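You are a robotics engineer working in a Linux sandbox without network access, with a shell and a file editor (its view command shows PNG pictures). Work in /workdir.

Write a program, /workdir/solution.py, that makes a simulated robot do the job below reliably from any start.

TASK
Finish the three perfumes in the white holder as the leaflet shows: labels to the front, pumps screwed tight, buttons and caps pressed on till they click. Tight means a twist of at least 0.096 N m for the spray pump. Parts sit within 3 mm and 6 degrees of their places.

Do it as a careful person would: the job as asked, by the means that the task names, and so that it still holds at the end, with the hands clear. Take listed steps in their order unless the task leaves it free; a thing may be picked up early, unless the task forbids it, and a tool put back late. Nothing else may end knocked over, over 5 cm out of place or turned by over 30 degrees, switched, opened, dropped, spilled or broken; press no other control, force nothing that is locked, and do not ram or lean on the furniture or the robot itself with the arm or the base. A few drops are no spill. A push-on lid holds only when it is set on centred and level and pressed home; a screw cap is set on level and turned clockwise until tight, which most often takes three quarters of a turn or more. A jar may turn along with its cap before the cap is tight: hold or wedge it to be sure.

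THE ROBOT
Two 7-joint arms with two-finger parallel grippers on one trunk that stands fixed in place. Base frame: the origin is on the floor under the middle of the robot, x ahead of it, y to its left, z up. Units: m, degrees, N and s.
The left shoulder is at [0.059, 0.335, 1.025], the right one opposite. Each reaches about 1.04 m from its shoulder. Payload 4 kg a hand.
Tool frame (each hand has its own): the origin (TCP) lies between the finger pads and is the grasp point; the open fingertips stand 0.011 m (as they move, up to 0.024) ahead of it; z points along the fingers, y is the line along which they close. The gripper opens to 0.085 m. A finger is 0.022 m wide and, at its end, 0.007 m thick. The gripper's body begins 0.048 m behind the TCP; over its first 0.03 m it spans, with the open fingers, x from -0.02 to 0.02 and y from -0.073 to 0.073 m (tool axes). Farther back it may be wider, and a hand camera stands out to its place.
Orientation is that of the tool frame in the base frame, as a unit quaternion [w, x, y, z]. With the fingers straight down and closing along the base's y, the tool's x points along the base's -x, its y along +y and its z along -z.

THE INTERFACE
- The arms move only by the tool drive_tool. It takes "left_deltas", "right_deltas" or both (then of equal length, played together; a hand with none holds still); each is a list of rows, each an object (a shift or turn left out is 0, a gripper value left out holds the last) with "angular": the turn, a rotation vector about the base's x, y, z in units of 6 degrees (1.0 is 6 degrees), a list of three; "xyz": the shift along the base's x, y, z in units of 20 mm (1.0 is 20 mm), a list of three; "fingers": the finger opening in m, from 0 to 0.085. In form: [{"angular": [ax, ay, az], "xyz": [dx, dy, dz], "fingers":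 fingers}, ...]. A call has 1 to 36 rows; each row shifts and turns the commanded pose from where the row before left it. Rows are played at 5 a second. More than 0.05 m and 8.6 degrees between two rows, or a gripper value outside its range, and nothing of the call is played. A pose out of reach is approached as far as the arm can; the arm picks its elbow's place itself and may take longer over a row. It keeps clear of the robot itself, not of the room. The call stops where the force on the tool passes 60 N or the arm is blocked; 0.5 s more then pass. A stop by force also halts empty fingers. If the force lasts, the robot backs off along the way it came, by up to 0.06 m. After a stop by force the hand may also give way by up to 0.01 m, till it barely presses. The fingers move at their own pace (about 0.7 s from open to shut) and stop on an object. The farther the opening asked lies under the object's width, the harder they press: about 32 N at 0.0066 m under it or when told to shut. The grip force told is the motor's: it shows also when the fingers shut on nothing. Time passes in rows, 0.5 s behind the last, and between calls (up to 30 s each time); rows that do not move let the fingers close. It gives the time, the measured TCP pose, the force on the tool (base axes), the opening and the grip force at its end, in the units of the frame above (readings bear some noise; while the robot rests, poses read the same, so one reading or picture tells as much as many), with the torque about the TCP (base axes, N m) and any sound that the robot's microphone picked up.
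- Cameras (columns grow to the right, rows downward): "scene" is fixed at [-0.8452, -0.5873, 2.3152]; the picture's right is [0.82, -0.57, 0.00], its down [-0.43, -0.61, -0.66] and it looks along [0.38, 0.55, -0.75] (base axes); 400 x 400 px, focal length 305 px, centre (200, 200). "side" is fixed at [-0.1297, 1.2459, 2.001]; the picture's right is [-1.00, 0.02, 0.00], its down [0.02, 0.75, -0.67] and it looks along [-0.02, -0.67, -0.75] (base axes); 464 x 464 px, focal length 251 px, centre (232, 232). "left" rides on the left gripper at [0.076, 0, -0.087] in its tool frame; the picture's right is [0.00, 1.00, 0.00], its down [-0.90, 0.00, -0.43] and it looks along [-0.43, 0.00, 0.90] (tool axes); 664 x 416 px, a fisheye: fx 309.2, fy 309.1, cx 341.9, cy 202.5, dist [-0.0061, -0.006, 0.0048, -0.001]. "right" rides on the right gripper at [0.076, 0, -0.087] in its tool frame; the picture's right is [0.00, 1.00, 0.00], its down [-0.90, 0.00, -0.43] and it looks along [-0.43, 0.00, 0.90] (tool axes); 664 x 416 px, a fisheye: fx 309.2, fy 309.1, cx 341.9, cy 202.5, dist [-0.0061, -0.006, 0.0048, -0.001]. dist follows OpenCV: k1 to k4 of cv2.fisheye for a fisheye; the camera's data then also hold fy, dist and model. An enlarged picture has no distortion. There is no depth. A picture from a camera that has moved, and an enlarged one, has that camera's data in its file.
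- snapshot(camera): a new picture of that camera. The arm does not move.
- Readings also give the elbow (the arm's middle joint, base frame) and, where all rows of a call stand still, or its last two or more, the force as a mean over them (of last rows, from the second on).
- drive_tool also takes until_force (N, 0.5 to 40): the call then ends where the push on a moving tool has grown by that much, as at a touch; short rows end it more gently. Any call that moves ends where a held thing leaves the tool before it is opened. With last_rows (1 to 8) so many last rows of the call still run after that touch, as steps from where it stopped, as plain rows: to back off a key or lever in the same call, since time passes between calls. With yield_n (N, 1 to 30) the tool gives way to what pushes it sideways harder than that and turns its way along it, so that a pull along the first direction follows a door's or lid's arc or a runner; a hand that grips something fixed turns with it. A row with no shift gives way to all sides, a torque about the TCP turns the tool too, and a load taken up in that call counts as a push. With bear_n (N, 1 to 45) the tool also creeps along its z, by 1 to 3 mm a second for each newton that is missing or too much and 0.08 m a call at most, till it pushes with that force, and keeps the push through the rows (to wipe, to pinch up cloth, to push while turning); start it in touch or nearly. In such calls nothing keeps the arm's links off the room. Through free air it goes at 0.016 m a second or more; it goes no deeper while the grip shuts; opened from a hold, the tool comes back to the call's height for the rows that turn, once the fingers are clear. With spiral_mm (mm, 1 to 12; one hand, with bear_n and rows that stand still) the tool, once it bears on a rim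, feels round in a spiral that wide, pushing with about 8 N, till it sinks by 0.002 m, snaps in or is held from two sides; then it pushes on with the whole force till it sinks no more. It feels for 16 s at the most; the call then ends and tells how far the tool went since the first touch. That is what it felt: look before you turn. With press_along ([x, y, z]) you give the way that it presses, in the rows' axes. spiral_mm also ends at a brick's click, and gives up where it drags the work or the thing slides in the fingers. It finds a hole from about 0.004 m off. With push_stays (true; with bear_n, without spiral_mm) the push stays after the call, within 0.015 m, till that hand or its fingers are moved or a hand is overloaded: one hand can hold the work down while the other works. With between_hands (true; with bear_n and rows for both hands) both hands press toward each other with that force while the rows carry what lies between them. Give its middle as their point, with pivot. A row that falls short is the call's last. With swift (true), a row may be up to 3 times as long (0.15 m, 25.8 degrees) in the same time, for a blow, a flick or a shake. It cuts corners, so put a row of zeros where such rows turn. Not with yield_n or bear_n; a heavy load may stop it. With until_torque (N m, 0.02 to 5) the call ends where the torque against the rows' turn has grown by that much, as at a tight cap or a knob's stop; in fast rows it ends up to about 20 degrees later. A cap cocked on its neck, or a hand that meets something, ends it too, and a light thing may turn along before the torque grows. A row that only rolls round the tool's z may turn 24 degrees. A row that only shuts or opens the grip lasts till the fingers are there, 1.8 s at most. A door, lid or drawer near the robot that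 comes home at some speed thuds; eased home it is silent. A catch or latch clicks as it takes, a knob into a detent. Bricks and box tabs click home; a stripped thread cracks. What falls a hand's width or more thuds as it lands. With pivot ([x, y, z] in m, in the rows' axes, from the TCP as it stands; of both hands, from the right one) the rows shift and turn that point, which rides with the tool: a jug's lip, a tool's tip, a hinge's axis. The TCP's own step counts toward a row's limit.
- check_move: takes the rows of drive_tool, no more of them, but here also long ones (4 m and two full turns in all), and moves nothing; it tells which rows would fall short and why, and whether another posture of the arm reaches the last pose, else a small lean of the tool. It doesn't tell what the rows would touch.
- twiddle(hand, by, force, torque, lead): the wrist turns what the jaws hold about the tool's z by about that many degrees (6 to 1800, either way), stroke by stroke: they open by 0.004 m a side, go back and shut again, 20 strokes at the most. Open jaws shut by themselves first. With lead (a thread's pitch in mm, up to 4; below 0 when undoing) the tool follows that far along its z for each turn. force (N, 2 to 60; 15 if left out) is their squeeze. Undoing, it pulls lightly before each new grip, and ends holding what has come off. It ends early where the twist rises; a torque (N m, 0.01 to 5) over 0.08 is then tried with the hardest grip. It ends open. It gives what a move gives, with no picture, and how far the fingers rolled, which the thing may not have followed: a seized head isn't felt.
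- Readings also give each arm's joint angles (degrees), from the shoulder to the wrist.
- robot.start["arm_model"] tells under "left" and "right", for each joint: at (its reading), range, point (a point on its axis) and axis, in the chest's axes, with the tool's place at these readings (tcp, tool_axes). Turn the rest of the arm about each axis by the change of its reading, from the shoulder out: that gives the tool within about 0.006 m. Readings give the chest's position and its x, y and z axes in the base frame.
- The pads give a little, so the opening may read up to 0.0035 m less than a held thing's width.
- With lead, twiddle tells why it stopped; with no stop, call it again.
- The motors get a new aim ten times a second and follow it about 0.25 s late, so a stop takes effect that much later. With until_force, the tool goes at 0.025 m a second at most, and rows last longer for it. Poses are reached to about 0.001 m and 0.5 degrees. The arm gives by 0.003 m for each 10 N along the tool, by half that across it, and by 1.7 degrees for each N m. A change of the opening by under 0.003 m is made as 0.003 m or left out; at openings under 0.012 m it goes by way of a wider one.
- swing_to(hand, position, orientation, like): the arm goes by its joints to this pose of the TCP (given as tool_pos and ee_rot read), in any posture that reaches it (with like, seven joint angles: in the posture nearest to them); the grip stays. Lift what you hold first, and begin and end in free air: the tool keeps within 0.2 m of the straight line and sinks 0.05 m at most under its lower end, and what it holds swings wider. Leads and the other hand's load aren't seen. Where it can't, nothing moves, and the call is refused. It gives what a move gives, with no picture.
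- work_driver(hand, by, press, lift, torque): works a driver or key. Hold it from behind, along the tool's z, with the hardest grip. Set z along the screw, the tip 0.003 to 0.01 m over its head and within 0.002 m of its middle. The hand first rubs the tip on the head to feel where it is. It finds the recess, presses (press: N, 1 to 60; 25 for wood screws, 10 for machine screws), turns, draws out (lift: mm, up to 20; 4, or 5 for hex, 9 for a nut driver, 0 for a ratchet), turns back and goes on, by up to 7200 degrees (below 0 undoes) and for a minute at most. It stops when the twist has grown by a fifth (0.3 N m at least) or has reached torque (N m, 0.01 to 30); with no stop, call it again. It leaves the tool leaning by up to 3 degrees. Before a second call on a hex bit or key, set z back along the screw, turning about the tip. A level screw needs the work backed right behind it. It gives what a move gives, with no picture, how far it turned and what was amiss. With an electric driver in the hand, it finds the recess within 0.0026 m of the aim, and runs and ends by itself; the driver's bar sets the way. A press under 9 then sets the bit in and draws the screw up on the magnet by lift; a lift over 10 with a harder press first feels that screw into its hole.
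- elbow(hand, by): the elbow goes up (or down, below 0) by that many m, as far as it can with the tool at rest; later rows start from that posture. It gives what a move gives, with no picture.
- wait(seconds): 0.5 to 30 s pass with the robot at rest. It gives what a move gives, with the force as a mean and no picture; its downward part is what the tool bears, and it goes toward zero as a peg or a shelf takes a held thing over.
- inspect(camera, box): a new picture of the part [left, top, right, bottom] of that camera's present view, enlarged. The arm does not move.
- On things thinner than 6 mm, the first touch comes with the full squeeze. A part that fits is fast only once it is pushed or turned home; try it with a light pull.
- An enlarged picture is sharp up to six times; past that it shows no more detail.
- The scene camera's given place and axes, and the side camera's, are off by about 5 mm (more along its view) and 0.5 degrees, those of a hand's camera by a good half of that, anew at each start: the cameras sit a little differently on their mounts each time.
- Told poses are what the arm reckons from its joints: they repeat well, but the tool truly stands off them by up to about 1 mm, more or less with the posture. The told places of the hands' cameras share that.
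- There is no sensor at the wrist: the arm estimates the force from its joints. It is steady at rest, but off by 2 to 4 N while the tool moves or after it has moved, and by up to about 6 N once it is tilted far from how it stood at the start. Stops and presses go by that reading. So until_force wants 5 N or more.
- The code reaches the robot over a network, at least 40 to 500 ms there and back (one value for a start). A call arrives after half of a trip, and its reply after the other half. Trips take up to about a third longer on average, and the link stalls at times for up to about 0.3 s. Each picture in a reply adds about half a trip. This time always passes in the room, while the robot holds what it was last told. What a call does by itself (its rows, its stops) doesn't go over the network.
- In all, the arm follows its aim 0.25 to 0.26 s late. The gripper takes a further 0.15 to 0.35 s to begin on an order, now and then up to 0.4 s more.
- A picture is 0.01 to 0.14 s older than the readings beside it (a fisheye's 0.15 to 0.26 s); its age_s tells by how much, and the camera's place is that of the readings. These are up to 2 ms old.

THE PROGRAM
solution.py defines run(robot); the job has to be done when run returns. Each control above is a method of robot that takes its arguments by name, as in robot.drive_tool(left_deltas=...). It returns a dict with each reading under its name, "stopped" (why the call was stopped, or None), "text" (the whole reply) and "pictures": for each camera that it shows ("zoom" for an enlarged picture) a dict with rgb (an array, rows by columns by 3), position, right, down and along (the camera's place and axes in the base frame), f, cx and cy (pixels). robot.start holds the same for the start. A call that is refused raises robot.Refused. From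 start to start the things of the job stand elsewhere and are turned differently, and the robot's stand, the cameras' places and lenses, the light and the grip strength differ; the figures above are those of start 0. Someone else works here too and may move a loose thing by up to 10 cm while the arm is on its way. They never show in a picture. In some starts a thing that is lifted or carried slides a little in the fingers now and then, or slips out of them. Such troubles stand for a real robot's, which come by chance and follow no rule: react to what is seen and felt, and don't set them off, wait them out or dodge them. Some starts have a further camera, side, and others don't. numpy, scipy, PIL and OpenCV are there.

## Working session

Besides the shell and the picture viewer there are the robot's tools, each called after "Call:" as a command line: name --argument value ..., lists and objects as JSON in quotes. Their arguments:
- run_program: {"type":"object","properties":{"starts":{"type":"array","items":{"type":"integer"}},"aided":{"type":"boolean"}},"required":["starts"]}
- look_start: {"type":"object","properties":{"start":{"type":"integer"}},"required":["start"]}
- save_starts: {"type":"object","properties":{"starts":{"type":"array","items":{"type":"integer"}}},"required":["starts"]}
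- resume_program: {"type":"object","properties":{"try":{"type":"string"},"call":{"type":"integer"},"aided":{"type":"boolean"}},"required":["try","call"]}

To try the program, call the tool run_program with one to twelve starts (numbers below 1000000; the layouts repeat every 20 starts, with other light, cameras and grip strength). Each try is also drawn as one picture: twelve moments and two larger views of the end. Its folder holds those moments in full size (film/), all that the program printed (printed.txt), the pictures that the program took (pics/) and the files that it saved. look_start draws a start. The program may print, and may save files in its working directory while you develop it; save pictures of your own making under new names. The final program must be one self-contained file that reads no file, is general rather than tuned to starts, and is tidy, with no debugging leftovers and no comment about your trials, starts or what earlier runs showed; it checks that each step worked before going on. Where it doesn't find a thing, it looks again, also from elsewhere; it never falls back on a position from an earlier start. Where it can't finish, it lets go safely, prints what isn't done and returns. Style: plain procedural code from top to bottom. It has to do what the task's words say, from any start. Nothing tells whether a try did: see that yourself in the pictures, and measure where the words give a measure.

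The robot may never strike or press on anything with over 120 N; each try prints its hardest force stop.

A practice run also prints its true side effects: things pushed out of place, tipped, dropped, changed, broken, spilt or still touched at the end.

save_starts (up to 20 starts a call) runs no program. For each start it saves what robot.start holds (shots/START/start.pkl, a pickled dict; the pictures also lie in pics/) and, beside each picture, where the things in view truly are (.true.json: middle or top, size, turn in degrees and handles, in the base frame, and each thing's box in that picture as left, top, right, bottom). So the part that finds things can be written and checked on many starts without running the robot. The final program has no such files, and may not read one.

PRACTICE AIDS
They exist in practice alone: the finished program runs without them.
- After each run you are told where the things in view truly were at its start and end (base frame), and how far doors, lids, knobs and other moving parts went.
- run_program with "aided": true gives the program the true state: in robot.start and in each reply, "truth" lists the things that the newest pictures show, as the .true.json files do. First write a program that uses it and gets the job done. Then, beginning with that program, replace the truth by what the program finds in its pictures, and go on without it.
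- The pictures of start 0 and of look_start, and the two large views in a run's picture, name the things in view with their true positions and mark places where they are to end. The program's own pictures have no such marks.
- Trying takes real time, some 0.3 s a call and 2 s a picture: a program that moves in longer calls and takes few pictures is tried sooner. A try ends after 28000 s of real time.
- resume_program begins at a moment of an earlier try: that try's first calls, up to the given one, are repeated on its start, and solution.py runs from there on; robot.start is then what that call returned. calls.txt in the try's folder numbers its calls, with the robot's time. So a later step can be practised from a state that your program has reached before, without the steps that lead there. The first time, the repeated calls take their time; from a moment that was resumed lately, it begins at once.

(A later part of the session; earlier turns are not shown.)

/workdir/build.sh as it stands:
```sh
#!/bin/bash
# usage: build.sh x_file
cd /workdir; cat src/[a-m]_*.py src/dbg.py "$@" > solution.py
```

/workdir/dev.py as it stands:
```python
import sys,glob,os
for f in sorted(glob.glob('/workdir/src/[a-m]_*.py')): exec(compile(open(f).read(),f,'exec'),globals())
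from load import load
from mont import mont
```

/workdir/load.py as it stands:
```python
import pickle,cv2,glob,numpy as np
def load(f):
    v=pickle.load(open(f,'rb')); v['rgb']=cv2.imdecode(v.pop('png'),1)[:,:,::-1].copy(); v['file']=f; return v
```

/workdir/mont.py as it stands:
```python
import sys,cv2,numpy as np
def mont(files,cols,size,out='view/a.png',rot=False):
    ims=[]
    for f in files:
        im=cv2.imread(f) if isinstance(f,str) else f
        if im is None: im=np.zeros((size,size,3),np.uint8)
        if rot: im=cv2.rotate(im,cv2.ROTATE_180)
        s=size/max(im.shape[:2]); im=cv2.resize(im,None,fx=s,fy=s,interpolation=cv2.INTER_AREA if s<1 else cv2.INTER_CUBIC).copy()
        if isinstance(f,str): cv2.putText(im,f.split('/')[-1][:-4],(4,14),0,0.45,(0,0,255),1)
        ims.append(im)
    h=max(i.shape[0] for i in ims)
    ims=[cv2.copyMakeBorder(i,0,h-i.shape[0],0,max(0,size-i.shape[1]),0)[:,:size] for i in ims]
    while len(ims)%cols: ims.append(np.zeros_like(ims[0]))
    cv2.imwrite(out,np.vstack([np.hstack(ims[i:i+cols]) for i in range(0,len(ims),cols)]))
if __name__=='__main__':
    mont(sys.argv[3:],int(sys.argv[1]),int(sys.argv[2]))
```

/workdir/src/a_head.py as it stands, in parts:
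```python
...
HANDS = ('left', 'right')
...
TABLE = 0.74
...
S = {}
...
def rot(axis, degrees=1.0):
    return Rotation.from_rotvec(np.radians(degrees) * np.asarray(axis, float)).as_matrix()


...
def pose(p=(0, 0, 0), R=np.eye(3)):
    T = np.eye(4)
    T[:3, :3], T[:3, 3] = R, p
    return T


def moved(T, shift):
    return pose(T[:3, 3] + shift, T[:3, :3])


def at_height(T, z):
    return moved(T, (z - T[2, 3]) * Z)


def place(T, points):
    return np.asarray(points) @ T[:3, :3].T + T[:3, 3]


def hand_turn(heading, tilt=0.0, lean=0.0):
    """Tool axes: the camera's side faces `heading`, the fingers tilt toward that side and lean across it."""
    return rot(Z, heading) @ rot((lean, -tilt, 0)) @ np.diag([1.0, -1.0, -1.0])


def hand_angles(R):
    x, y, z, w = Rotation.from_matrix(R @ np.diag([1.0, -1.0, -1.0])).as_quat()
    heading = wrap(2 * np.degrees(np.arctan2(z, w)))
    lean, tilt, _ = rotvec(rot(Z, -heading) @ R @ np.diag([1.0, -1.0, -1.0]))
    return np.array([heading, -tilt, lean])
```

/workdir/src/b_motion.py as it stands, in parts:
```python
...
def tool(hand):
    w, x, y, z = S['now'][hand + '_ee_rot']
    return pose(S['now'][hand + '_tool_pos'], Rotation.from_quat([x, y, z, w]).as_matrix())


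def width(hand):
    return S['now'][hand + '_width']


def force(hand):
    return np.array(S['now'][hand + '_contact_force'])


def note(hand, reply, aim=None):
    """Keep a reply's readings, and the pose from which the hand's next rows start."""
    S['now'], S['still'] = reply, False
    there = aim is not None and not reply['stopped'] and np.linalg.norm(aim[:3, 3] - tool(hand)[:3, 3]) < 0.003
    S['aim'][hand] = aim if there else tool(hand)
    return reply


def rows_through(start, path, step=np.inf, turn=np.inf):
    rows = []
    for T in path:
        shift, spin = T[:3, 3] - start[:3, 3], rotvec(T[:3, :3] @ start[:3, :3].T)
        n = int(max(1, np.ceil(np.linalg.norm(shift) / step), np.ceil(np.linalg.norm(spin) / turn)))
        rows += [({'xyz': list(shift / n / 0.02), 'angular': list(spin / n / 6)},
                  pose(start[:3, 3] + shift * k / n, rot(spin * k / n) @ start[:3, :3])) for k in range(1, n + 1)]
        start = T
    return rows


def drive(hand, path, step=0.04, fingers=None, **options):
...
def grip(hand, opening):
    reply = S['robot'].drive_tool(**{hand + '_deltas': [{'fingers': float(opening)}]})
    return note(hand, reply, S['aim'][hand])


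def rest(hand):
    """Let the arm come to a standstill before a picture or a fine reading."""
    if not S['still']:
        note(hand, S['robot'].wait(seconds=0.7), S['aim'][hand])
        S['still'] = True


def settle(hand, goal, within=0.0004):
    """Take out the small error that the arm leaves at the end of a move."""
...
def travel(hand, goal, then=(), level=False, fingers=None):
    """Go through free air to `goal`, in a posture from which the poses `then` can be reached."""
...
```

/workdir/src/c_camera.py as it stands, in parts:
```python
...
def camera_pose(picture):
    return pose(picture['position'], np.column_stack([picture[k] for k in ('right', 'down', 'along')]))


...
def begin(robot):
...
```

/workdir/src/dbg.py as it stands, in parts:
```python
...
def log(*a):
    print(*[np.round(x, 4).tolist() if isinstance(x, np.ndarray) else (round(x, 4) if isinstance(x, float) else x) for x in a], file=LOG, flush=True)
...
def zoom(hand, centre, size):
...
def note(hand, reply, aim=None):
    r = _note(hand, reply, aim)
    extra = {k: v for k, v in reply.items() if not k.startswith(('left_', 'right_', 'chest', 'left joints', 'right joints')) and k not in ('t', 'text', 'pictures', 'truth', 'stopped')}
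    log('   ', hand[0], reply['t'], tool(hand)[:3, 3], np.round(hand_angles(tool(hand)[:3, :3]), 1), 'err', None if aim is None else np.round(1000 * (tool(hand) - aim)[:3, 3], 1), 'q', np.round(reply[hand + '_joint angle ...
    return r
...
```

View /workdir/view/a.png

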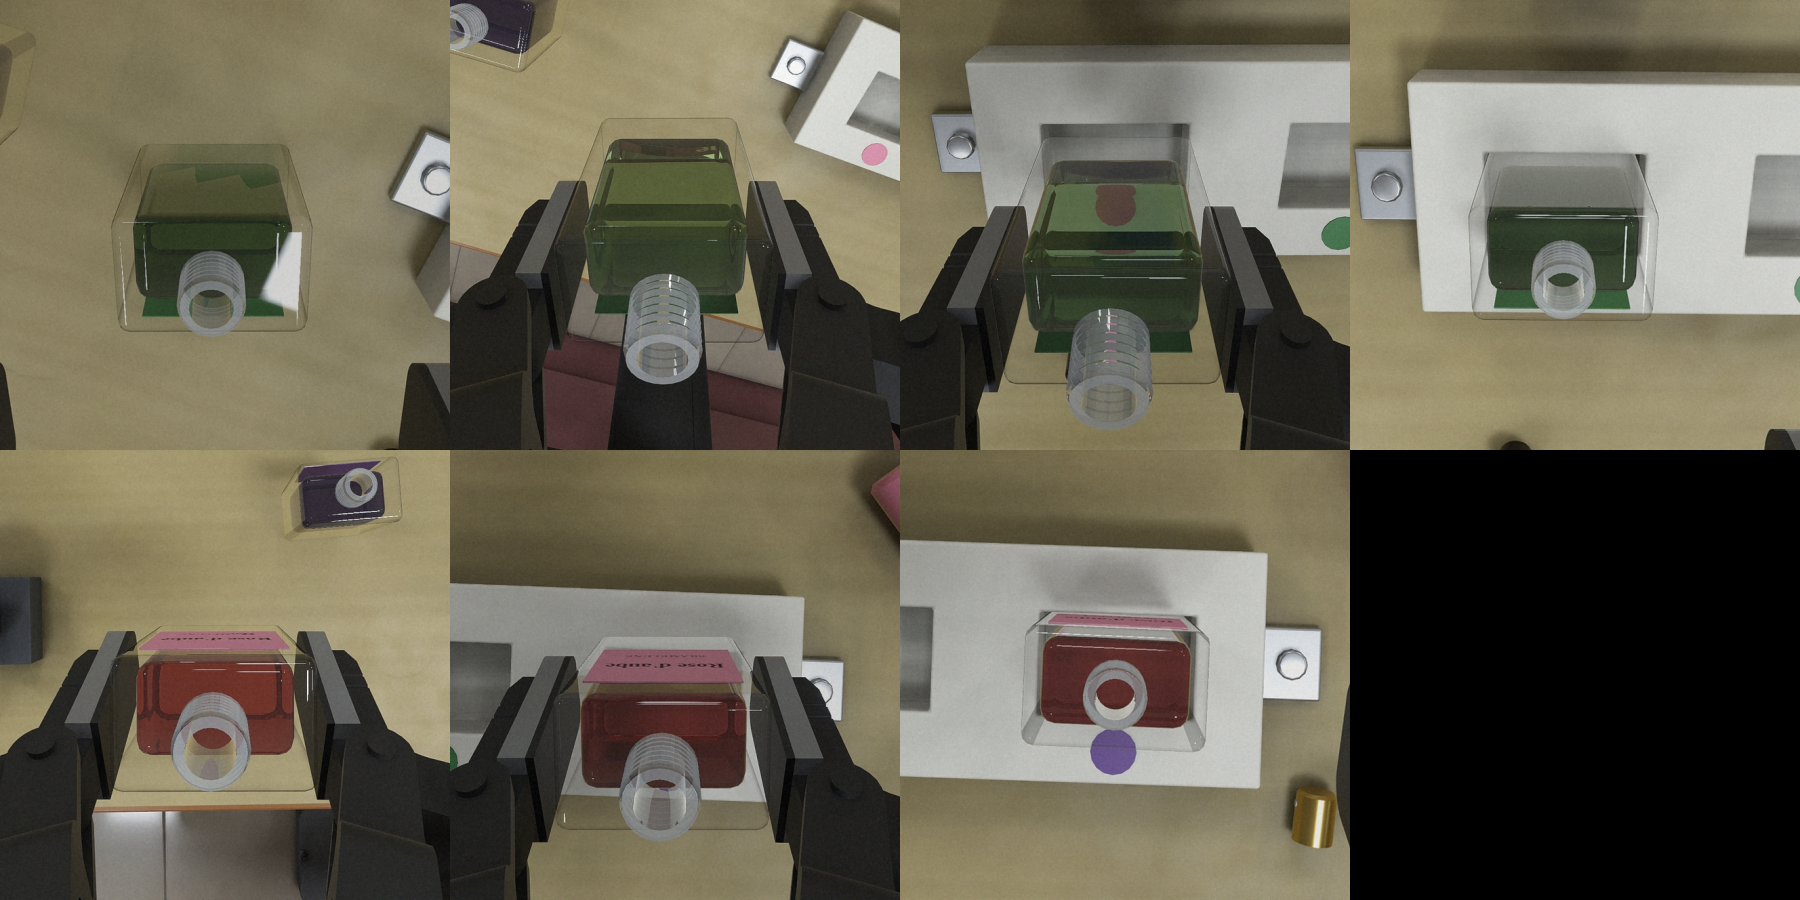

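```bash
cd /workdir && python3 - <<'E'
import re
s=open('src/b_motion.py').read()
old=s[s.index("def note("):s.index("def rows_through")]
new='''def note(hand, reply, aim=None):
    """Keep a reply's readings, and the pose from which the hand's next rows start."""
    S['now'], S['still'] = reply, False
    S['aim'][hand] = tool(hand) if aim is None or reply['stopped'] else aim
    return reply


'''
s=s.replace(old,new)
s=s.replace('''        S['still'] = True
''','''        S['still'] = True
        if np.linalg.norm(S['aim'][hand][:3, 3] - tool(hand)[:3, 3]) > 0.003 and np.linalg.norm(force(hand)) < 6:
            S['aim'][hand] = tool(hand)
''')
open('src/b_motion.py','w').write(s)
s=open('src/dbg.py').read()
s=s.replace("if not k.startswith(('left_', 'right_', 'chest', 'left joints', 'right joints'))","if not k.startswith(('left_', 'right_', 'chest', 'left joints', 'right joints', 'stopped in'))")
s=s.replace("'q', np.round(reply[hand + '_joint angles']).astype(int), 'F', force(hand), 'w', width(hand), reply['stopped'] or ''","'F', force(hand), 'M', reply[hand + '_ft_torque'], 'w', width(hand), reply['stopped'] or ''")
open('src/dbg.py','w').write(s)
E
cat > src/x_util.py <<'E'
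def tip(w):
    s = 0.655 - (0.085 - w) / 0.1143
    return 0.0105 + 0.05715 * (np.sqrt(1 - s * s) - 0.756)
def say(r): log('      TEXT', ' | '.join(l for l in r['text'].split('\n') if not l.startswith(('left_', 'right_', 'chest', 't:', 'left joints', 'right joints'))))
def still(hand, n=3, **o):
    r = note(hand, S['robot'].drive_tool(**{hand + '_deltas': [{'xyz': [0, 0, 0]}] * n}, **o)); return r
def truth(name, near):
    t = [t for c in ('scene','left','right') for t in S['robot'].snapshot(camera=c)['truth'] if t['name'] == name]
    t = min(t, key=lambda t: np.linalg.norm(np.array(t['centre'][:2]) - near[:2])); log('TRUTH', t); return t
def begin2(robot):
    import pickle
    st = pickle.load(open('/workdir/shots/1/start.pkl','rb'))
    class R:
        pass
    S.clear()
    S.update(robot=robot, now=robot.start, still=True, aim={}, shoulder={}, mount={}, fix={}, lens={})
    for hand in HANDS:
        S['aim'][hand] = tool(hand)
        S['shoulder'][hand] = np.array([0.059, 0.335 if hand == 'left' else -0.335, 1.025])
        pic = robot.snapshot(camera=hand)['pictures'][hand]
        robot.start.setdefault('pictures', {})[hand] = pic
        S['mount'][hand] = np.linalg.inv(tool(hand)) @ camera_pose(pic)
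        S['fix'][hand] = np.eye(4)
E
sed -i "/import pickle/d;/st = pickle/d;/class R:/d;/^        pass/d" src/x_util.py
cat > src/x_exp2.py <<'E'
def run(robot):
    begin2(robot)
    h = 'right'
    c = np.array([0.599, -0.287, 0.80])
    T = pose(c + (0.003 + tip(0.022)) * Z, hand_turn(-14 + 90, 0))
    travel(h, moved(T, 0.08 * Z), fingers=0.04); S['tag'] = 'over pump'; zoom(h, c + 0.01 * Z, 0.08)
    drive(h, [T]); settle(h, T); grip(h, 0.012); rest(h)
    drive(h, [moved(T, 0.075 * Z)]); S['tag'] = 'held pump'; zoom(h, place(tool(h), [0, 0, 0.04]), 0.1)
    N = np.array([0.685, -0.05, 0.828])
    Q = pose(N + (0.058 + 0.003 + tip(0.022)) * Z, hand_turn(0, 0))
    log(travel(h, moved(Q, 0.01 * Z))); drive(h, [Q]); settle(h, Q); S['tag'] = 'over neck'; zoom(h, N + 0.03 * Z, 0.1)
    drive(h, [moved(Q, -0.04 * Z)]); settle(h, moved(Q, -0.04 * Z)); zoom(h, N, 0.08)
    log('INSERT'); say(drive(h, [moved(Q, -0.08 * Z)], until_force=6)); rest(h); zoom(h, N, 0.08)
    log('flange', tool(h)[2, 3] - 0.003 - tip(0.022)); truth('spray pump', N)
    for k in range(2):
        r = note(h, robot.twiddle(hand=h, by=900, force=20, torque=0.12, lead=2)); say(r); rest(h)
        truth('spray pump', N)
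    zoom(h, N, 0.08)
    grip(h, 0.04); drive(h, [moved(tool(h), 0.06 * Z)]); zoom(h, N, 0.08)
E
./build.sh src/x_util.py src/x_exp2.py; tail -3 runs/009_start1/calls.txt
```

```text
120 192.8 s snapshot
121 193.4 s check_move
122 197.1 s drive_tool
```

Call:
resume_program --try "009_start1" --call 122 --aided true

```text
start 1: the program ran to its end; ended at 380 s after 46 calls; force stops 0; side effects: none; picture: runs/010_start1/film.png
truly, at the start (base frame, m): square bottle middle [0.594, 0.376, 0.78], turned 89.0 degrees; square bottle middle [0.656, 0.229, 0.78], turned -69.0 degrees; square bottle middle [0.665, 0.315, 0.78], turned 93.0 degrees; spray pump middle [0.586, -0.343, 0.787], turned -104.0 degrees; spray button middle [0.636, -0.116, 0.746], turned -5.0 degrees; tall overcap middle [0.754, -0.147, 0.756], turned -142.0 degrees; spray pump middle [0.636, -0.166, 0.758], turned -43.0 degrees; spray button middle [0.57, -0.09, 0.746], turned 136.0 degrees; tall overcap middle [0.515, -0.326, 0.756], turned 110.0 degrees; spray pump middle [0.599, -0.287, 0.787], turned -104.0 degrees; spray button middle [0.577, 0.127, 0.748], turned -68.0 degrees; tall overcap middle [0.768, 0.1, 0.756], turned -11.0 degrees; pump rest middle [0.599, -0.287, 0.77], turned -104.0 degrees
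truly, at the end (base frame, m): square bottle middle [0.685, -0.051, 0.788], turned 89.0 degrees; square bottle middle [0.685, 0.11, 0.788], turned -90.0 degrees; square bottle middle [0.665, 0.315, 0.78], turned 93.0 degrees; spray button middle [0.636, -0.116, 0.746], turned -5.0 degrees; tall overcap middle [0.754, -0.147, 0.756], turned -142.0 degrees; spray pump middle [0.636, -0.166, 0.758], turned -43.0 degrees; spray button middle [0.57, -0.09, 0.746], turned 136.0 degrees; tall overcap middle [0.515, -0.326, 0.756], turned 110.0 degrees; spray pump middle [0.685, -0.051, 0.802], turned -133.0 degrees; spray button middle [0.577, 0.127, 0.748], turned -68.0 degrees; tall overcap middle [0.768, 0.1, 0.756], turned -11.0 degrees; pump rest middle [0.599, -0.287, 0.77], turned -104.0 degrees; pressure gauge middle [0.605, 0.515, 0.766], turned -90.0 degrees; leaflet middle [0.973, 0.042, 0.873], turned -109.0 degrees; gauge rest middle [0.605, 0.515, 0.748], turned -90.0 degrees; inlet frame middle [0.565, 0.65, 0.746], turned -90.0 degrees
```

```bash
cd /workdir && tail -32 runs/010_start1/log.txt | cut -c1-600; cat > vw.py <<'E'
from dev import *
d=sys.argv[1]; cols=int(sys.argv[2]); size=int(sys.argv[3]); idx=[int(a) for a in sys.argv[4:]]
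fs=[f'runs/{d}/v{i:03d}.pkl' for i in idx] if idx else sorted(glob.glob(f'runs/{d}/v*.pkl'))
ims=[]
for f in fs:
    v=load(f); im=v['rgb'][:,:,::-1].copy(); cv2.putText(im,f[-7:-4]+' '+str(v['tag']),(5,24),0,0.8,(0,0,255),2); ims.append(im)
mont(ims,cols,size)
E
python3 vw.py 010_start1 4 450
```

```text
    r 216.5 [0.685, -0.0504, 0.9233] [0.1, 0.1, -0.2] err [0.0, -0.4, 0.2] F [-1.5, -0.9, 1.3] M [0.29, -0.19, 0.08] w 0.022  
True
    r 217.5 [0.6847, -0.0501, 0.9131] [0.1, 0.1, -0.0] err [-0.3, -0.1, -0.0] F [-1.4, -0.6, 1.5] M [-0.07, -0.28, -0.16] w 0.022  
    r 219.1 [0.6847, -0.05, 0.913] [0.2, 0.1, -0.0] err [-0.3, 0.0, -0.1] F [-1.3, -0.7, 1.2] M [-0.03, -0.29, -0.19] w 0.022  
  zoom 3 right over neck
    r 220.8 [0.6852, -0.0507, 0.8726] [0.1, 0.1, -0.0] err [0.2, -0.7, -0.5] F [-0.4, -0.3, -1.1] M [-0.07, 0.08, 0.13] w 0.022  
    r 222.3 [0.6849, -0.0505, 0.8731] [0.2, 0.1, -0.0] err [-0.1, -0.5, -0.0] F [-0.4, -0.5, -0.8] M [-0.03, 0.07, 0.13] w 0.022  
    r 223.5 [0.6851, -0.0495, 0.8724] [0.2, 0.1, -0.0] err [0.0, 0.1, -0.8] F [-0.1, -0.2, -0.8] M [-0.1, -0.11, 0.05] w 0.022  
    r 225.1 [0.6853, -0.0496, 0.8727] [0.2, 0.1, -0.0] err [0.2, 0.0, -0.5] F [0.1, -0.4, -0.8] M [-0.06, -0.07, 0.04] w 0.022  
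    r 226.1 [0.6849, -0.0498, 0.8735] [0.2, 0.1, -0.0] err [0.1, 0.1, -0.0] F [0.8, -0.1, -1.2] M [-0.08, 0.03, -0.07] w 0.022  
    r 227.6 [0.685, -0.0499, 0.8735] [0.2, 0.1, -0.0] err [0.2, 0.0, -0.0] F [0.8, -0.2, -1.1] M [-0.07, 0.03, -0.07] w 0.022  
  zoom 4 right over neck
INSERT
    r 230.8 [0.6853, -0.0497, 0.8418] [0.2, 0.1, -0.0] err [0.3, 0.3, 8.7] F [-0.4, 0.5, 1.5] M [-0.16, 0.11, 0.25] w 0.022 stopped in row 2 (right hand): the force on the tool changed by as much as was asked; the commanded pose now lies on the row's line, as far along as the tool got 
      TEXT stopped in row 2 (right hand): the force on the tool changed by as much as was asked; the commanded pose now lies on the row's line, as far along as the tool got
    r 232.3 [0.6853, -0.0496, 0.8418] [0.2, 0.1, -0.0] err [0.0, 0.1, 0.0] F [-0.2, 0.9, 0.8] M [-0.2, 0.11, 0.25] w 0.022  
  zoom 5 right over neck
flange 0.8147
TRUTH {'name': 'spray pump', 'centre': [0.686, -0.05, 0.802], 'size': [0.03, 0.03, 0.082], 'yaw': -179.0, 'tilt': 0, 'foot_top_z': [0.761, 0.843]}
    r 295.9 [0.6852, -0.0508, 0.842] [-130.1, -0.2, 0.4] err None F [-0.5, 1.6, 1.8] M [-0.07, 0.0, -0.03] w 0.0328  {'fingers rolled': 850.0, 'strokes': 6}
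      TEXT fingers rolled: 850.0 | strokes: 6
    r 297.5 [0.6852, -0.0508, 0.842] [-130.1, -0.2, 0.4] err [0.0, 0.0, 0.0] F [-0.5, 1.6, 1.7] M [-0.07, -0.01, -0.03] w 0.0328  
TRUTH {'name': 'spray pump', 'centre': [0.685, -0.051, 0.802], 'size': [0.03, 0.03, 0.082], 'yaw': 47.0, 'tilt': 0, 'foot_top_z': [0.761, 0.843]}
    r 371.0 [0.6849, -0.0507, 0.8411] [-130.1, 0.1, 0.8] err None F [-0.3, 0.9, 1.2] M [-0.24, 0.16, -0.04] w 0.0328  {'fingers rolled': 900.0, 'strokes': 6}
      TEXT fingers rolled: 900.0 | strokes: 6
    r 372.6 [0.6849, -0.0507, 0.8411] [-130.1, 0.1, 0.8] err [0.0, 0.0, 0.0] F [-0.1, 1.0, 1.0] M [-0.25, 0.18, -0.04] w 0.0328  
TRUTH {'name': 'spray pump', 'centre': [0.685, -0.051, 0.802], 'size': [0.03, 0.03, 0.082], 'yaw': -133.0, 'tilt': 0, 'foot_top_z': [0.761, 0.843]}
  zoom 6 right over neck
    r 376.2 [0.6849, -0.0507, 0.8411] [-130.1, 0.1, 0.8] err [0.0, 0.0, 0.0] F [-0.3, 0.9, 1.1] M [-0.24, 0.16, -0.04] w 0.04  
    r 377.5 [0.685, -0.0518, 0.9012] [-130.2, 0.1, 0.8] err [0.1, -1.1, 0.1] F [-2.7, 0.3, -0.1] M [-0.05, -0.5, 0.05] w 0.04  
    r 379.0 [0.6844, -0.0514, 0.9006] [-130.1, 0.1, 0.8] err [-0.5, -0.7, -0.5] F [-2.6, 0.0, 0.2] M [0.01, -0.46, 0.09] w 0.04  
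  zoom 7 right over neck
```

View /workdir/view/a.png

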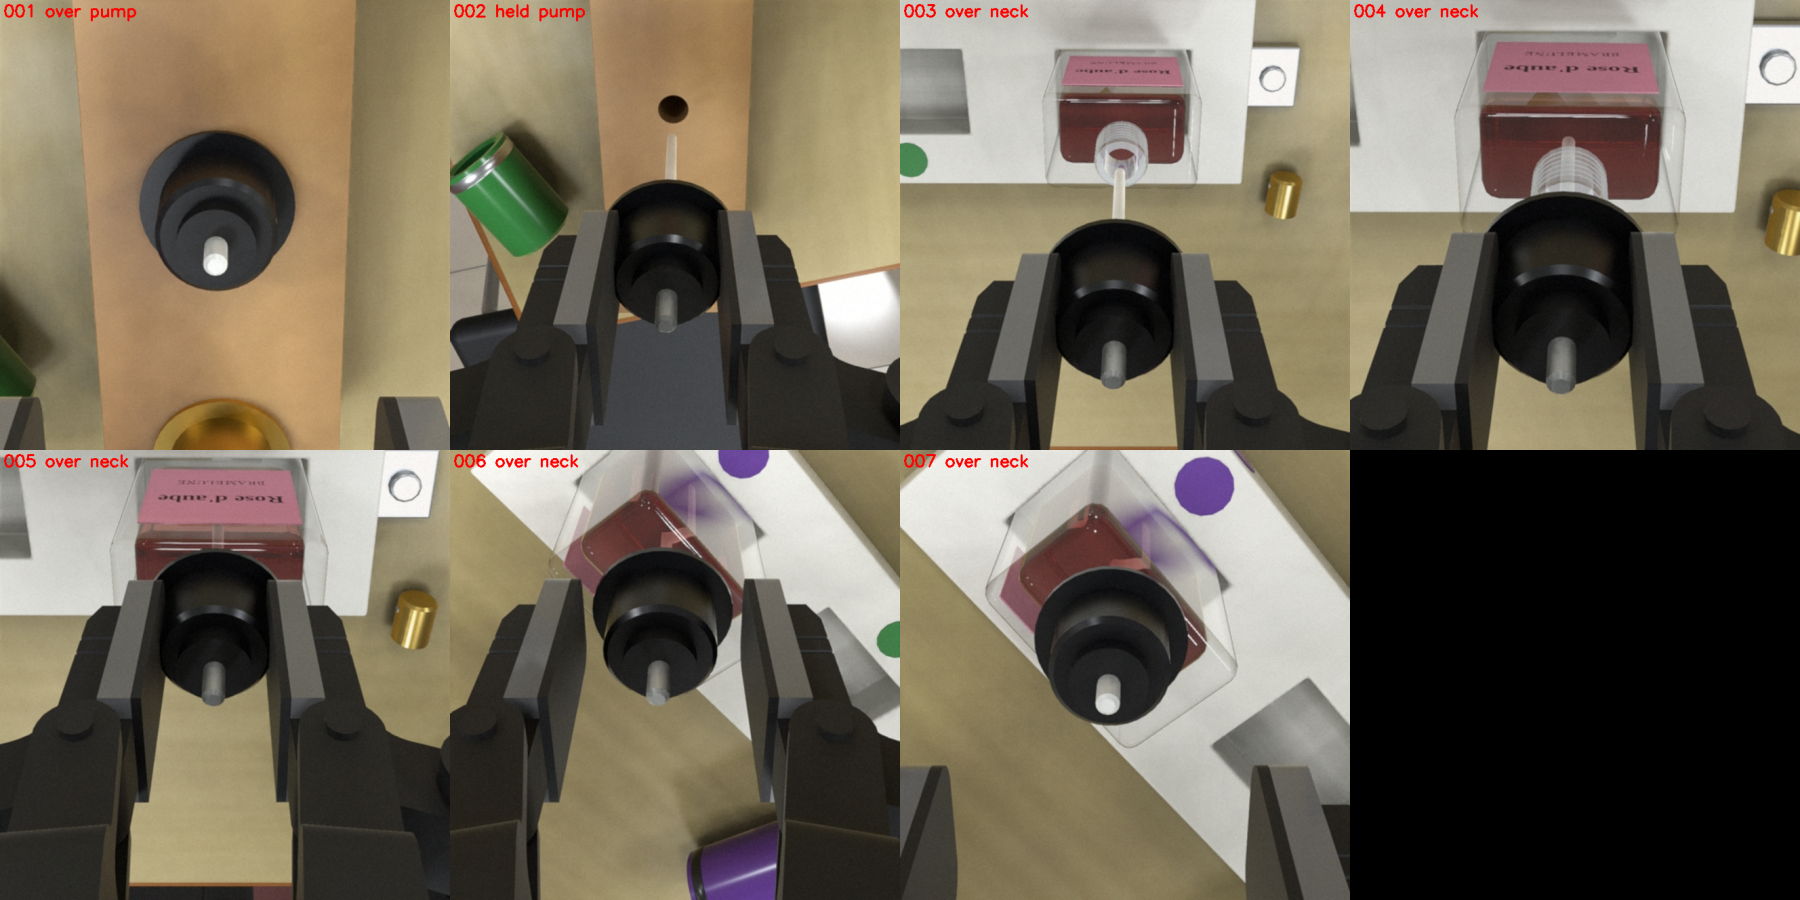

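```bash
cd /workdir && cat > src/x_exp3.py <<'E'
def run(robot):
    begin(robot)
    H = np.array([0.685, 0.03, 0.765])
    h = 'left'
    travel('right', pose((0.5, -0.45, 1.05), hand_turn(0, 0)))
    for (c, yaw, k, rel, tilt, w) in (((0.665, 0.315), 93, -1, 90, 20, 0.03), ((0.656, 0.229), -69, 0, 180, 10, 0.046), ((0.594, 0.376), 89, 1, 180, 0, 0.046)):
        c = np.r_[c, TABLE]
        T = pose(c + 0.055 * Z, hand_turn(yaw - 90 + rel, tilt))
        log(travel(h, moved(T, 0.09 * Z), fingers=w + 0.02)); S['tag'] = 'over bottle'; zoom(h, c + 0.04 * Z, 0.12)
        drive(h, [T]); settle(h, T); grip(h, w - 0.01); rest(h)
        drive(h, [moved(T, 0.11 * Z)]); S['tag'] = 'held bottle'; zoom(h, place(tool(h), [0, 0, 0.02]), 0.12)
        Q = pose(np.array([H[0], H[1] + 0.08 * k, 0.765 + 0.004 + 0.055]), hand_turn(180 + rel, tilt))
        log(travel(h, moved(Q, 0.08 * Z), level=True)); drive(h, [Q]); settle(h, Q); S['tag'] = 'over pocket'; zoom(h, place(tool(h), [0, 0, 0.03]), 0.12)
        log('INSERT'); drive(h, [moved(Q, -0.03 * Z)], until_force=6); rest(h)
        if tool(h)[2, 3] > 0.81: still(h, bear_n=10, spiral_mm=4, press_along=[0, 0, -1]); rest(h)
        grip(h, w + 0.015); drive(h, [moved(tool(h), 0.1 * Z)]); S['tag'] = 'placed'; zoom(h, H + 0.08 * k * Y + 0.03 * Z, 0.12)
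        truth('square bottle', H + 0.08 * k * Y)
    travel(h, pose((0.5, 0.45, 1.05), hand_turn(0, 0)))
    h = 'right'
    c = np.array([0.599, -0.287, 0.80])
    T = pose(c + (0.003 + tip(0.022)) * Z, hand_turn(-14 + 90, 0))
    travel(h, moved(T, 0.08 * Z), fingers=0.04); S['tag'] = 'over pump'; zoom(h, c + 0.01 * Z, 0.08)
    drive(h, [T]); settle(h, T); grip(h, 0.012); rest(h)
    drive(h, [moved(T, 0.075 * Z)]); S['tag'] = 'held pump'; zoom(h, place(tool(h), [0, 0, 0.04]), 0.1)
    N = np.array([0.685, -0.05, 0.828])
    Q = pose(N + (0.058 + 0.003 + tip(0.022)) * Z, hand_turn(0, 0))
    log(travel(h, moved(Q, 0.01 * Z))); drive(h, [Q]); settle(h, Q); S['tag'] = 'over neck'; zoom(h, N + 0.03 * Z, 0.1)
    drive(h, [moved(Q, -0.04 * Z)]); settle(h, moved(Q, -0.04 * Z))
    log('INSERT'); say(drive(h, [moved(Q, -0.08 * Z)], until_force=6)); rest(h)
    log('flange', tool(h)[2, 3] - 0.003 - tip(0.022)); truth('spray pump', N)
    for k in range(1):
        r = note(h, robot.twiddle(hand=h, by=900, force=20, torque=0.12, lead=2)); say(r); rest(h)
        truth('spray pump', N)
    zoom(h, N, 0.08)
E
./build.sh src/x_util.py src/x_exp3.py
```

```text
(no output)
```

Call:
run_program --starts '[1]' --aided true

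```text
start 1: the program ran to its end; ended at 289 s after 151 calls; force stops 0; side effects: none; picture: runs/011_start1/film.png
truly, at the start (base frame, m): square bottle middle [0.594, 0.376, 0.78], turned 89.0 degrees; square bottle middle [0.656, 0.229, 0.78], turned -69.0 degrees; square bottle middle [0.665, 0.315, 0.78], turned 93.0 degrees; spray pump middle [0.586, -0.343, 0.787], turned -104.0 degrees; spray button middle [0.636, -0.116, 0.746], turned -5.0 degrees; tall overcap middle [0.754, -0.147, 0.756], turned -142.0 degrees; spray pump middle [0.636, -0.166, 0.758], turned -43.0 degrees; spray button middle [0.57, -0.09, 0.746], turned 136.0 degrees; tall overcap middle [0.515, -0.326, 0.756], turned 110.0 degrees; spray pump middle [0.599, -0.287, 0.787], turned -104.0 degrees; spray button middle [0.577, 0.127, 0.748], turned -68.0 degrees; tall overcap middle [0.768, 0.1, 0.756], turned -11.0 degrees; pump rest middle [0.599, -0.287, 0.77], turned -104.0 degrees
truly, at the end (base frame, m): square bottle middle [0.685, 0.11, 0.788], turned -90.0 degrees; square bottle middle [0.685, 0.03, 0.788], turned -90.0 degrees; square bottle middle [0.685, -0.051, 0.788], turned -89.0 degrees; spray button middle [0.636, -0.116, 0.746], turned -5.0 degrees; tall overcap middle [0.754, -0.147, 0.756], turned -142.0 degrees; spray pump middle [0.636, -0.166, 0.758], turned -43.0 degrees; spray button middle [0.57, -0.09, 0.746], turned 136.0 degrees; tall overcap middle [0.515, -0.326, 0.756], turned 110.0 degrees; spray pump middle [0.685, -0.051, 0.803], turned -176.0 degrees; spray button middle [0.577, 0.127, 0.748], turned -68.0 degrees; tall overcap middle [0.768, 0.1, 0.756], turned -11.0 degrees; pump rest middle [0.599, -0.287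, 0.77], turned -104.0 degrees; leaflet middle [0.973, 0.042, 0.873], turned -109.0 degrees; pressure gauge middle [0.605, 0.515, 0.766], turned -90.0 degrees; gauge rest middle [0.605, 0.515, 0.748], turned -90.0 degrees; inlet frame middle [0.565, 0.65, 0.746], turned -90.0 degrees
```

```bash
cd /workdir && grep -A2 -E "INSERT|TRUTH|TEXT|False" runs/011_start1/log.txt | cut -c1-330; tail -22 runs/011_start1/calls.txt | tr '\n' ';'
```

```text
INSERT
    l 57.3 [0.6858, -0.0503, 0.803] [-90.0, 20.0, -0.0] err [0.8, -0.3, 9.0] F [-1.5, 0.4, 0.8] M [-0.03, -0.37, -0.06] w 0.03 stopped in row 1 (left hand): the force on the tool changed by as much as was asked; the commanded pose now lies on the row's line, as far along as the tool got 
    l 58.9 [0.6858, -0.0503, 0.803] [-90.0, 20.0, -0.0] err [0.0, 0.0, 0.0] F [-1.3, 0.3, 0.3] M [-0.08, -0.41, -0.06] w 0.03  
--
TRUTH {'name': 'square bottle', 'centre': [0.686, -0.05, 0.788], 'size': [0.046, 0.03, 0.08], 'yaw': -90.0, 'tilt': 0, 'foot_top_z': [0.748, 0.828]}
    l 71.6 [0.6558, 0.2292, 0.8849] [20.9, 9.6, -0.0] err [-0.2, 0.2, -0.1] F [0.5, 0.5, -2.0] M [0.15, -0.18, -0.11] w 0.0665  
True
--
INSERT
    l 101.4 [0.6839, 0.0292, 0.8215] [0.2, 10.0, 0.1] err [-1.1, -0.8, 27.5] F [-1.7, -0.9, -2.0] M [0.18, -0.29, -0.13] w 0.046 stopped in row 1 (left hand): the force on the tool changed by as much as was asked; the commanded pose now lies on the row's line, as far along as the tool got 
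    l 103.0 [0.6846, 0.0297, 0.8223] [0.2, 9.9, -0.0] err [0.7, 0.5, 0.8] F [-2.7, -1.0, -1.1] M [0.12, -0.13, -0.2] w 0.046  
--
TRUTH {'name': 'square bottle', 'centre': [0.685, 0.03, 0.788], 'size': [0.046, 0.03, 0.08], 'yaw': -90.0, 'tilt': 0, 'foot_top_z': [0.748, 0.828]}
    l 123.3 [0.5949, 0.3755, 0.8856] [178.9, 0.2, 0.0] err [0.9, -0.5, 0.6] F [1.0, -0.5, 0.7] M [0.14, 0.01, -0.15] w 0.066  
True
--
INSERT
    l 161.2 [0.6854, 0.1097, 0.8033] [-0.2, 0.5, 0.1] err [0.4, -0.3, 9.3] F [-1.1, 0.2, -0.3] M [0.02, -0.31, -0.12] w 0.046 stopped in row 1 (left hand): the force on the tool changed by as much as was asked; the commanded pose now lies on the row's line, as far along as the tool got 
    l 162.7 [0.6844, 0.1101, 0.803] [-0.2, 0.5, 0.1] err [-1.0, 0.4, -0.3] F [-0.4, -0.2, -1.1] M [0.02, -0.24, -0.09] w 0.046  
--
TRUTH {'name': 'square bottle', 'centre': [0.685, 0.11, 0.788], 'size': [0.046, 0.03, 0.08], 'yaw': -90.0, 'tilt': 0, 'foot_top_z': [0.748, 0.828]}
    l 172.7 [0.4989, 0.4497, 1.0502] [0.2, 0.1, -0.5] err [-1.1, -0.3, 0.2] F [0.2, -0.7, -1.7] M [0.02, 0.03, -0.14] w 0.0612  
    r 176.1 [0.5987, -0.2867, 0.9065] [76.1, -0.2, -0.0] err [-0.3, 0.3, -0.6] F [-1.4, -0.6, 0.4] M [0.0, -0.21, 0.09] w 0.0395  
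--
INSERT
    r 215.7 [0.6852, -0.0495, 0.8466] [0.0, -0.1, 0.0] err [0.2, 0.5, 13.5] F [1.6, -0.7, 1.7] M [0.18, 0.14, 0.3] w 0.022 stopped in row 2 (right hand): the force on the tool changed by as much as was asked; the commanded pose now lies on the row's line, as far along as the tool got 
      TEXT stopped in row 2 (right hand): the force on the tool changed by as much as was asked; the commanded pose now lies on the row's line, as far along as the tool got
    r 217.3 [0.6852, -0.0495, 0.8466] [0.0, -0.2, 0.0] err [0.0, 0.0, 0.0] F [1.5, -0.7, 1.6] M [0.16, 0.15, 0.3] w 0.022  
flange 0.8195
TRUTH {'name': 'spray pump', 'centre': [0.685, -0.05, 0.807], 'size': [0.03, 0.03, 0.082], 'yaw': -179.0, 'tilt': 0, 'foot_top_z': [0.765, 0.848]}
    r 284.8 [0.6844, -0.0505, 0.8428] [63.4, -0.3, 1.0] err None F [-0.4, 0.1, 0.6] M [-0.06, -0.08, 0.05] w 0.0328 the twist at the wrist rose to the torque asked for {'fingers rolled': 709.0, 'strokes': 7}
      TEXT fingers rolled: 709.0 | strokes: 7 | stopped: the twist at the wrist rose to the torque asked for
    r 286.3 [0.6844, -0.0505, 0.8428] [63.4, -0.3, 1.0] err [0.0, 0.0, 0.0] F [-0.5, 0.3, 0.7] M [-0.1, -0.1, 0.05] w 0.0328  
TRUTH {'name': 'spray pump', 'centre': [0.685, -0.051, 0.803], 'size': [0.03, 0.03, 0.082], 'yaw': -176.0, 'tilt': 0, 'foot_top_z': [0.762, 0.844]}
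  zoom 16 right over neck
130 200.7 s drive_tool;131 202.3 s wait;132 203.4 s drive_tool;133 205.0 s wait;134 206.0 s drive_tool;135 207.6 s wait;136 207.9 s inspect;137 209.3 s drive_tool;138 210.9 s wait;139 211.9 s drive_tool;140 213.4 s wait;141 215.7 s drive_tool;142 217.3 s wait;143 217.7 s snapshot;144 218.2 s snapshot;145 218.7 s snapshot;146 284.8 s twiddle;147 286.3 s wait;148 286.7 s snapshot;149 287.2 s snapshot;150 287.8 s snapshot;151 288.3 s inspect;
```

```bash
cd /workdir && cat > src/x_exp4.py <<'E'
def yaw_of(N):
    t = [t for t in S['robot'].snapshot(camera='right')['truth'] if t['name'] == 'spray pump']
    t = min(t, key=lambda t: np.linalg.norm(np.array(t['centre'][:2]) - N[:2])); return t['yaw'], t['centre']
def run(robot):
    begin2(robot)
    h = 'right'
    N = np.array([0.685, -0.05, 0.828])
    log(yaw_of(N))
    for tq in (0.12, 0.12, 0.16, 0.2, 0.3, 0.4, 0.6, 1.0):
        r = note(h, robot.twiddle(hand=h, by=90, force=20, torque=tq, lead=2)); say(r)
        log('TQ', tq, yaw_of(N))
E
./build.sh src/x_util.py src/x_exp4.py
```

```text
(no output)
```

Call:
resume_program --try "011_start1" --call 151 --aided true

```text
start 1: the program ran to its end; ended at 395 s after 19 calls; force stops 0; side effects: none; picture: runs/012_start1/film.png
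truly, at the start (base frame, m): square bottle middle [0.594, 0.376, 0.78], turned 89.0 degrees; square bottle middle [0.656, 0.229, 0.78], turned -69.0 degrees; square bottle middle [0.665, 0.315, 0.78], turned 93.0 degrees; spray pump middle [0.586, -0.343, 0.787], turned -104.0 degrees; spray button middle [0.636, -0.116, 0.746], turned -5.0 degrees; tall overcap middle [0.754, -0.147, 0.756], turned -142.0 degrees; spray pump middle [0.636, -0.166, 0.758], turned -43.0 degrees; spray button middle [0.57, -0.09, 0.746], turned 136.0 degrees; tall overcap middle [0.515, -0.326, 0.756], turned 110.0 degrees; spray pump middle [0.599, -0.287, 0.787], turned -104.0 degrees; spray button middle [0.577, 0.127, 0.748], turned -68.0 degrees; tall overcap middle [0.768, 0.1, 0.756], turned -11.0 degrees; pump rest middle [0.599, -0.287, 0.77], turned -104.0 degrees
truly, at the end (base frame, m): square bottle middle [0.685, 0.11, 0.788], turned -90.0 degrees; square bottle middle [0.685, 0.03, 0.788], turned -90.0 degrees; square bottle middle [0.685, -0.05, 0.788], turned -92.0 degrees; spray button middle [0.636, -0.116, 0.746], turned -5.0 degrees; tall overcap middle [0.754, -0.147, 0.756], turned -142.0 degrees; spray pump middle [0.636, -0.166, 0.758], turned -43.0 degrees; spray button middle [0.57, -0.09, 0.746], turned 136.0 degrees; tall overcap middle [0.515, -0.326, 0.756], turned 110.0 degrees; spray pump middle [0.685, -0.05, 0.802], turned 179.0 degrees; spray button middle [0.577, 0.127, 0.748], turned -68.0 degrees; tall overcap middle [0.768, 0.1, 0.756], turned -11.0 degrees; pump rest middle [0.599, -0.287, 0.77], turned -104.0 degrees; leaflet middle [0.973, 0.042, 0.873], turned -109.0 degrees; pressure gauge middle [0.605, 0.515, 0.766], turned -90.0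 degrees; gauge rest middle [0.605, 0.515, 0.748], turned -90.0 degrees; inlet frame middle [0.565, 0.65, 0.746], turned -90.0 degrees
```

```bash
cd /workdir && grep -vE "^    r" runs/012_start1/log.txt | cut -c1-330
```

```text
(-176.0, [0.685, -0.051, 0.803])
      TEXT fingers rolled: 2.0 | strokes: 2 | stopped: the twist at the wrist rose to the torque asked for
TQ 0.12 (-177.0, [0.685, -0.05, 0.802])
      TEXT fingers rolled: 2.0 | strokes: 2 | stopped: the twist at the wrist rose to the torque asked for
TQ 0.12 (-178.0, [0.685, -0.05, 0.802])
      TEXT fingers rolled: 2.0 | strokes: 2 | stopped: the twist at the wrist rose to the torque asked for
TQ 0.16 (-178.0, [0.685, -0.05, 0.802])
      TEXT fingers rolled: 2.0 | strokes: 2 | stopped: the twist at the wrist rose to the torque asked for
TQ 0.2 (-177.0, [0.685, -0.05, 0.802])
      TEXT fingers rolled: 12.0 | strokes: 2 | stopped: the twist at the wrist rose to the torque asked for
TQ 0.3 (-179.0, [0.685, -0.05, 0.802])
      TEXT fingers rolled: 48.0 | strokes: 2 | stopped: the twist at the wrist rose to the torque asked for
TQ 0.4 (-179.0, [0.685, -0.05, 0.802])
      TEXT fingers rolled: 90.0 | strokes: 2
TQ 0.6 (179.0, [0.685, -0.05, 0.802])
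      TEXT fingers rolled: 90.0 | strokes: 2
TQ 1.0 (179.0, [0.685, -0.05, 0.802])
```

```bash
cd /workdir && cat >> src/x_util.py <<'E'
def lying(c, yaw, half):
    d = -rot(Z, yaw) @ X
    return pose(np.array(c) - half * d, np.column_stack([Z, np.cross(d, Z), d]))
def upright(G, p, heading):
    R = G[:3, :3]
    cur = hand_angles(R)[0]
    return pose(p, rot(Z, heading - cur)) @ G
E
cat > src/x_exp5.py <<'E'
def run(robot):
    begin2(robot)
    h = 'right'
    N = np.array([0.685, -0.0505, 0.844])
    grip(h, 0.035); drive(h, [moved(tool(h), 0.08 * Z)])
    P = lying([0.570, -0.090, 0.7465], 136, 0.008)
    T = pose(place(P, [0, 0, 0.013]), hand_turn(-44, 0)); T = at_height(T, TABLE + 0.001 + tip(0.013))
    log(travel(h, moved(T, 0.06 * Z), fingers=0.03)); S['tag'] = 'over button'; zoom(h, P[:3, 3], 0.05)
    drive(h, [T]); settle(h, T); grip(h, 0.005); rest(h); zoom(h, P[:3, 3], 0.05)
    G = np.linalg.inv(P) @ tool(h)
    drive(h, [at_height(T, 0.92)]); S['tag'] = 'held'; zoom(h, place(tool(h), [0, 0, 0.02]), 0.05)
    Q = upright(G, N + 0.004 * Z, 10)
    log(travel(h, moved(Q, 0.05 * Z))); drive(h, [Q]); settle(h, Q); S['tag'] = 'over stem'; zoom(h, N, 0.05)
    truth('spray button', N)
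    log('PRESS'); say(drive(h, [moved(Q, -0.016 * Z)], until_force=6)); rest(h); zoom(h, N, 0.05)
    truth('spray button', N)
    for f in (10, 20):
        say(still(h, bear_n=f, press_along=[0, 0, -1], n=8)); rest(h); zoom(h, N, 0.05); truth('spray button', N)
E
./build.sh src/x_util.py src/x_exp5.py
```

```text
(no output)
```

Call:
resume_program --try "011_start1" --call 151 --aided true

```text
start 1: the program ran to its end; ended at 354 s after 53 calls; force stops 0; side effects: pf button1 is still touched; pf pump2 is still touched; picture: runs/013_start1/film.png
truly, at the start (base frame, m): square bottle middle [0.594, 0.376, 0.78], turned 89.0 degrees; square bottle middle [0.656, 0.229, 0.78], turned -69.0 degrees; square bottle middle [0.665, 0.315, 0.78], turned 93.0 degrees; spray pump middle [0.586, -0.343, 0.787], turned -104.0 degrees; spray button middle [0.636, -0.116, 0.746], turned -5.0 degrees; tall overcap middle [0.754, -0.147, 0.756], turned -142.0 degrees; spray pump middle [0.636, -0.166, 0.758], turned -43.0 degrees; spray button middle [0.57, -0.09, 0.746], turned 136.0 degrees; tall overcap middle [0.515, -0.326, 0.756], turned 110.0 degrees; spray pump middle [0.599, -0.287, 0.787], turned -104.0 degrees; spray button middle [0.577, 0.127, 0.748], turned -68.0 degrees; tall overcap middle [0.768, 0.1, 0.756], turned -11.0 degrees; pump rest middle [0.599, -0.287, 0.77], turned -104.0 degrees
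truly, at the end (base frame, m): square bottle middle [0.685, 0.11, 0.788], turned -90.0 degrees; square bottle middle [0.685, 0.03, 0.788], turned -90.0 degrees; square bottle middle [0.685, -0.05, 0.788], turned -89.0 degrees; spray button middle [0.636, -0.116, 0.746], turned -5.0 degrees; tall overcap middle [0.754, -0.147, 0.756], turned -142.0 degrees; spray pump middle [0.636, -0.166, 0.758], turned -43.0 degrees; spray button middle [0.683, -0.051, 0.851], turned 173.0 degrees; tall overcap middle [0.515, -0.326, 0.756], turned 110.0 degrees; spray pump middle [0.685, -0.05, 0.802], turned -176.0 degrees; spray button middle [0.577, 0.127, 0.748], turned -68.0 degrees; tall overcap middle [0.768, 0.1, 0.756], turned -11.0 degrees; pump rest middle [0.599, -0.287, 0.77], turned -104.0 degrees; pressure gauge middle [0.605, 0.515, 0.766], turned -90.0 degrees; leaflet middle [0.973, 0.042, 0.873], turned -109.0 degrees; gauge rest middle [0.605, 0.515, 0.748], turned -90.0 degrees; inlet frame middle [0.565, 0.65, 0.746], turned -90.0 degrees
```

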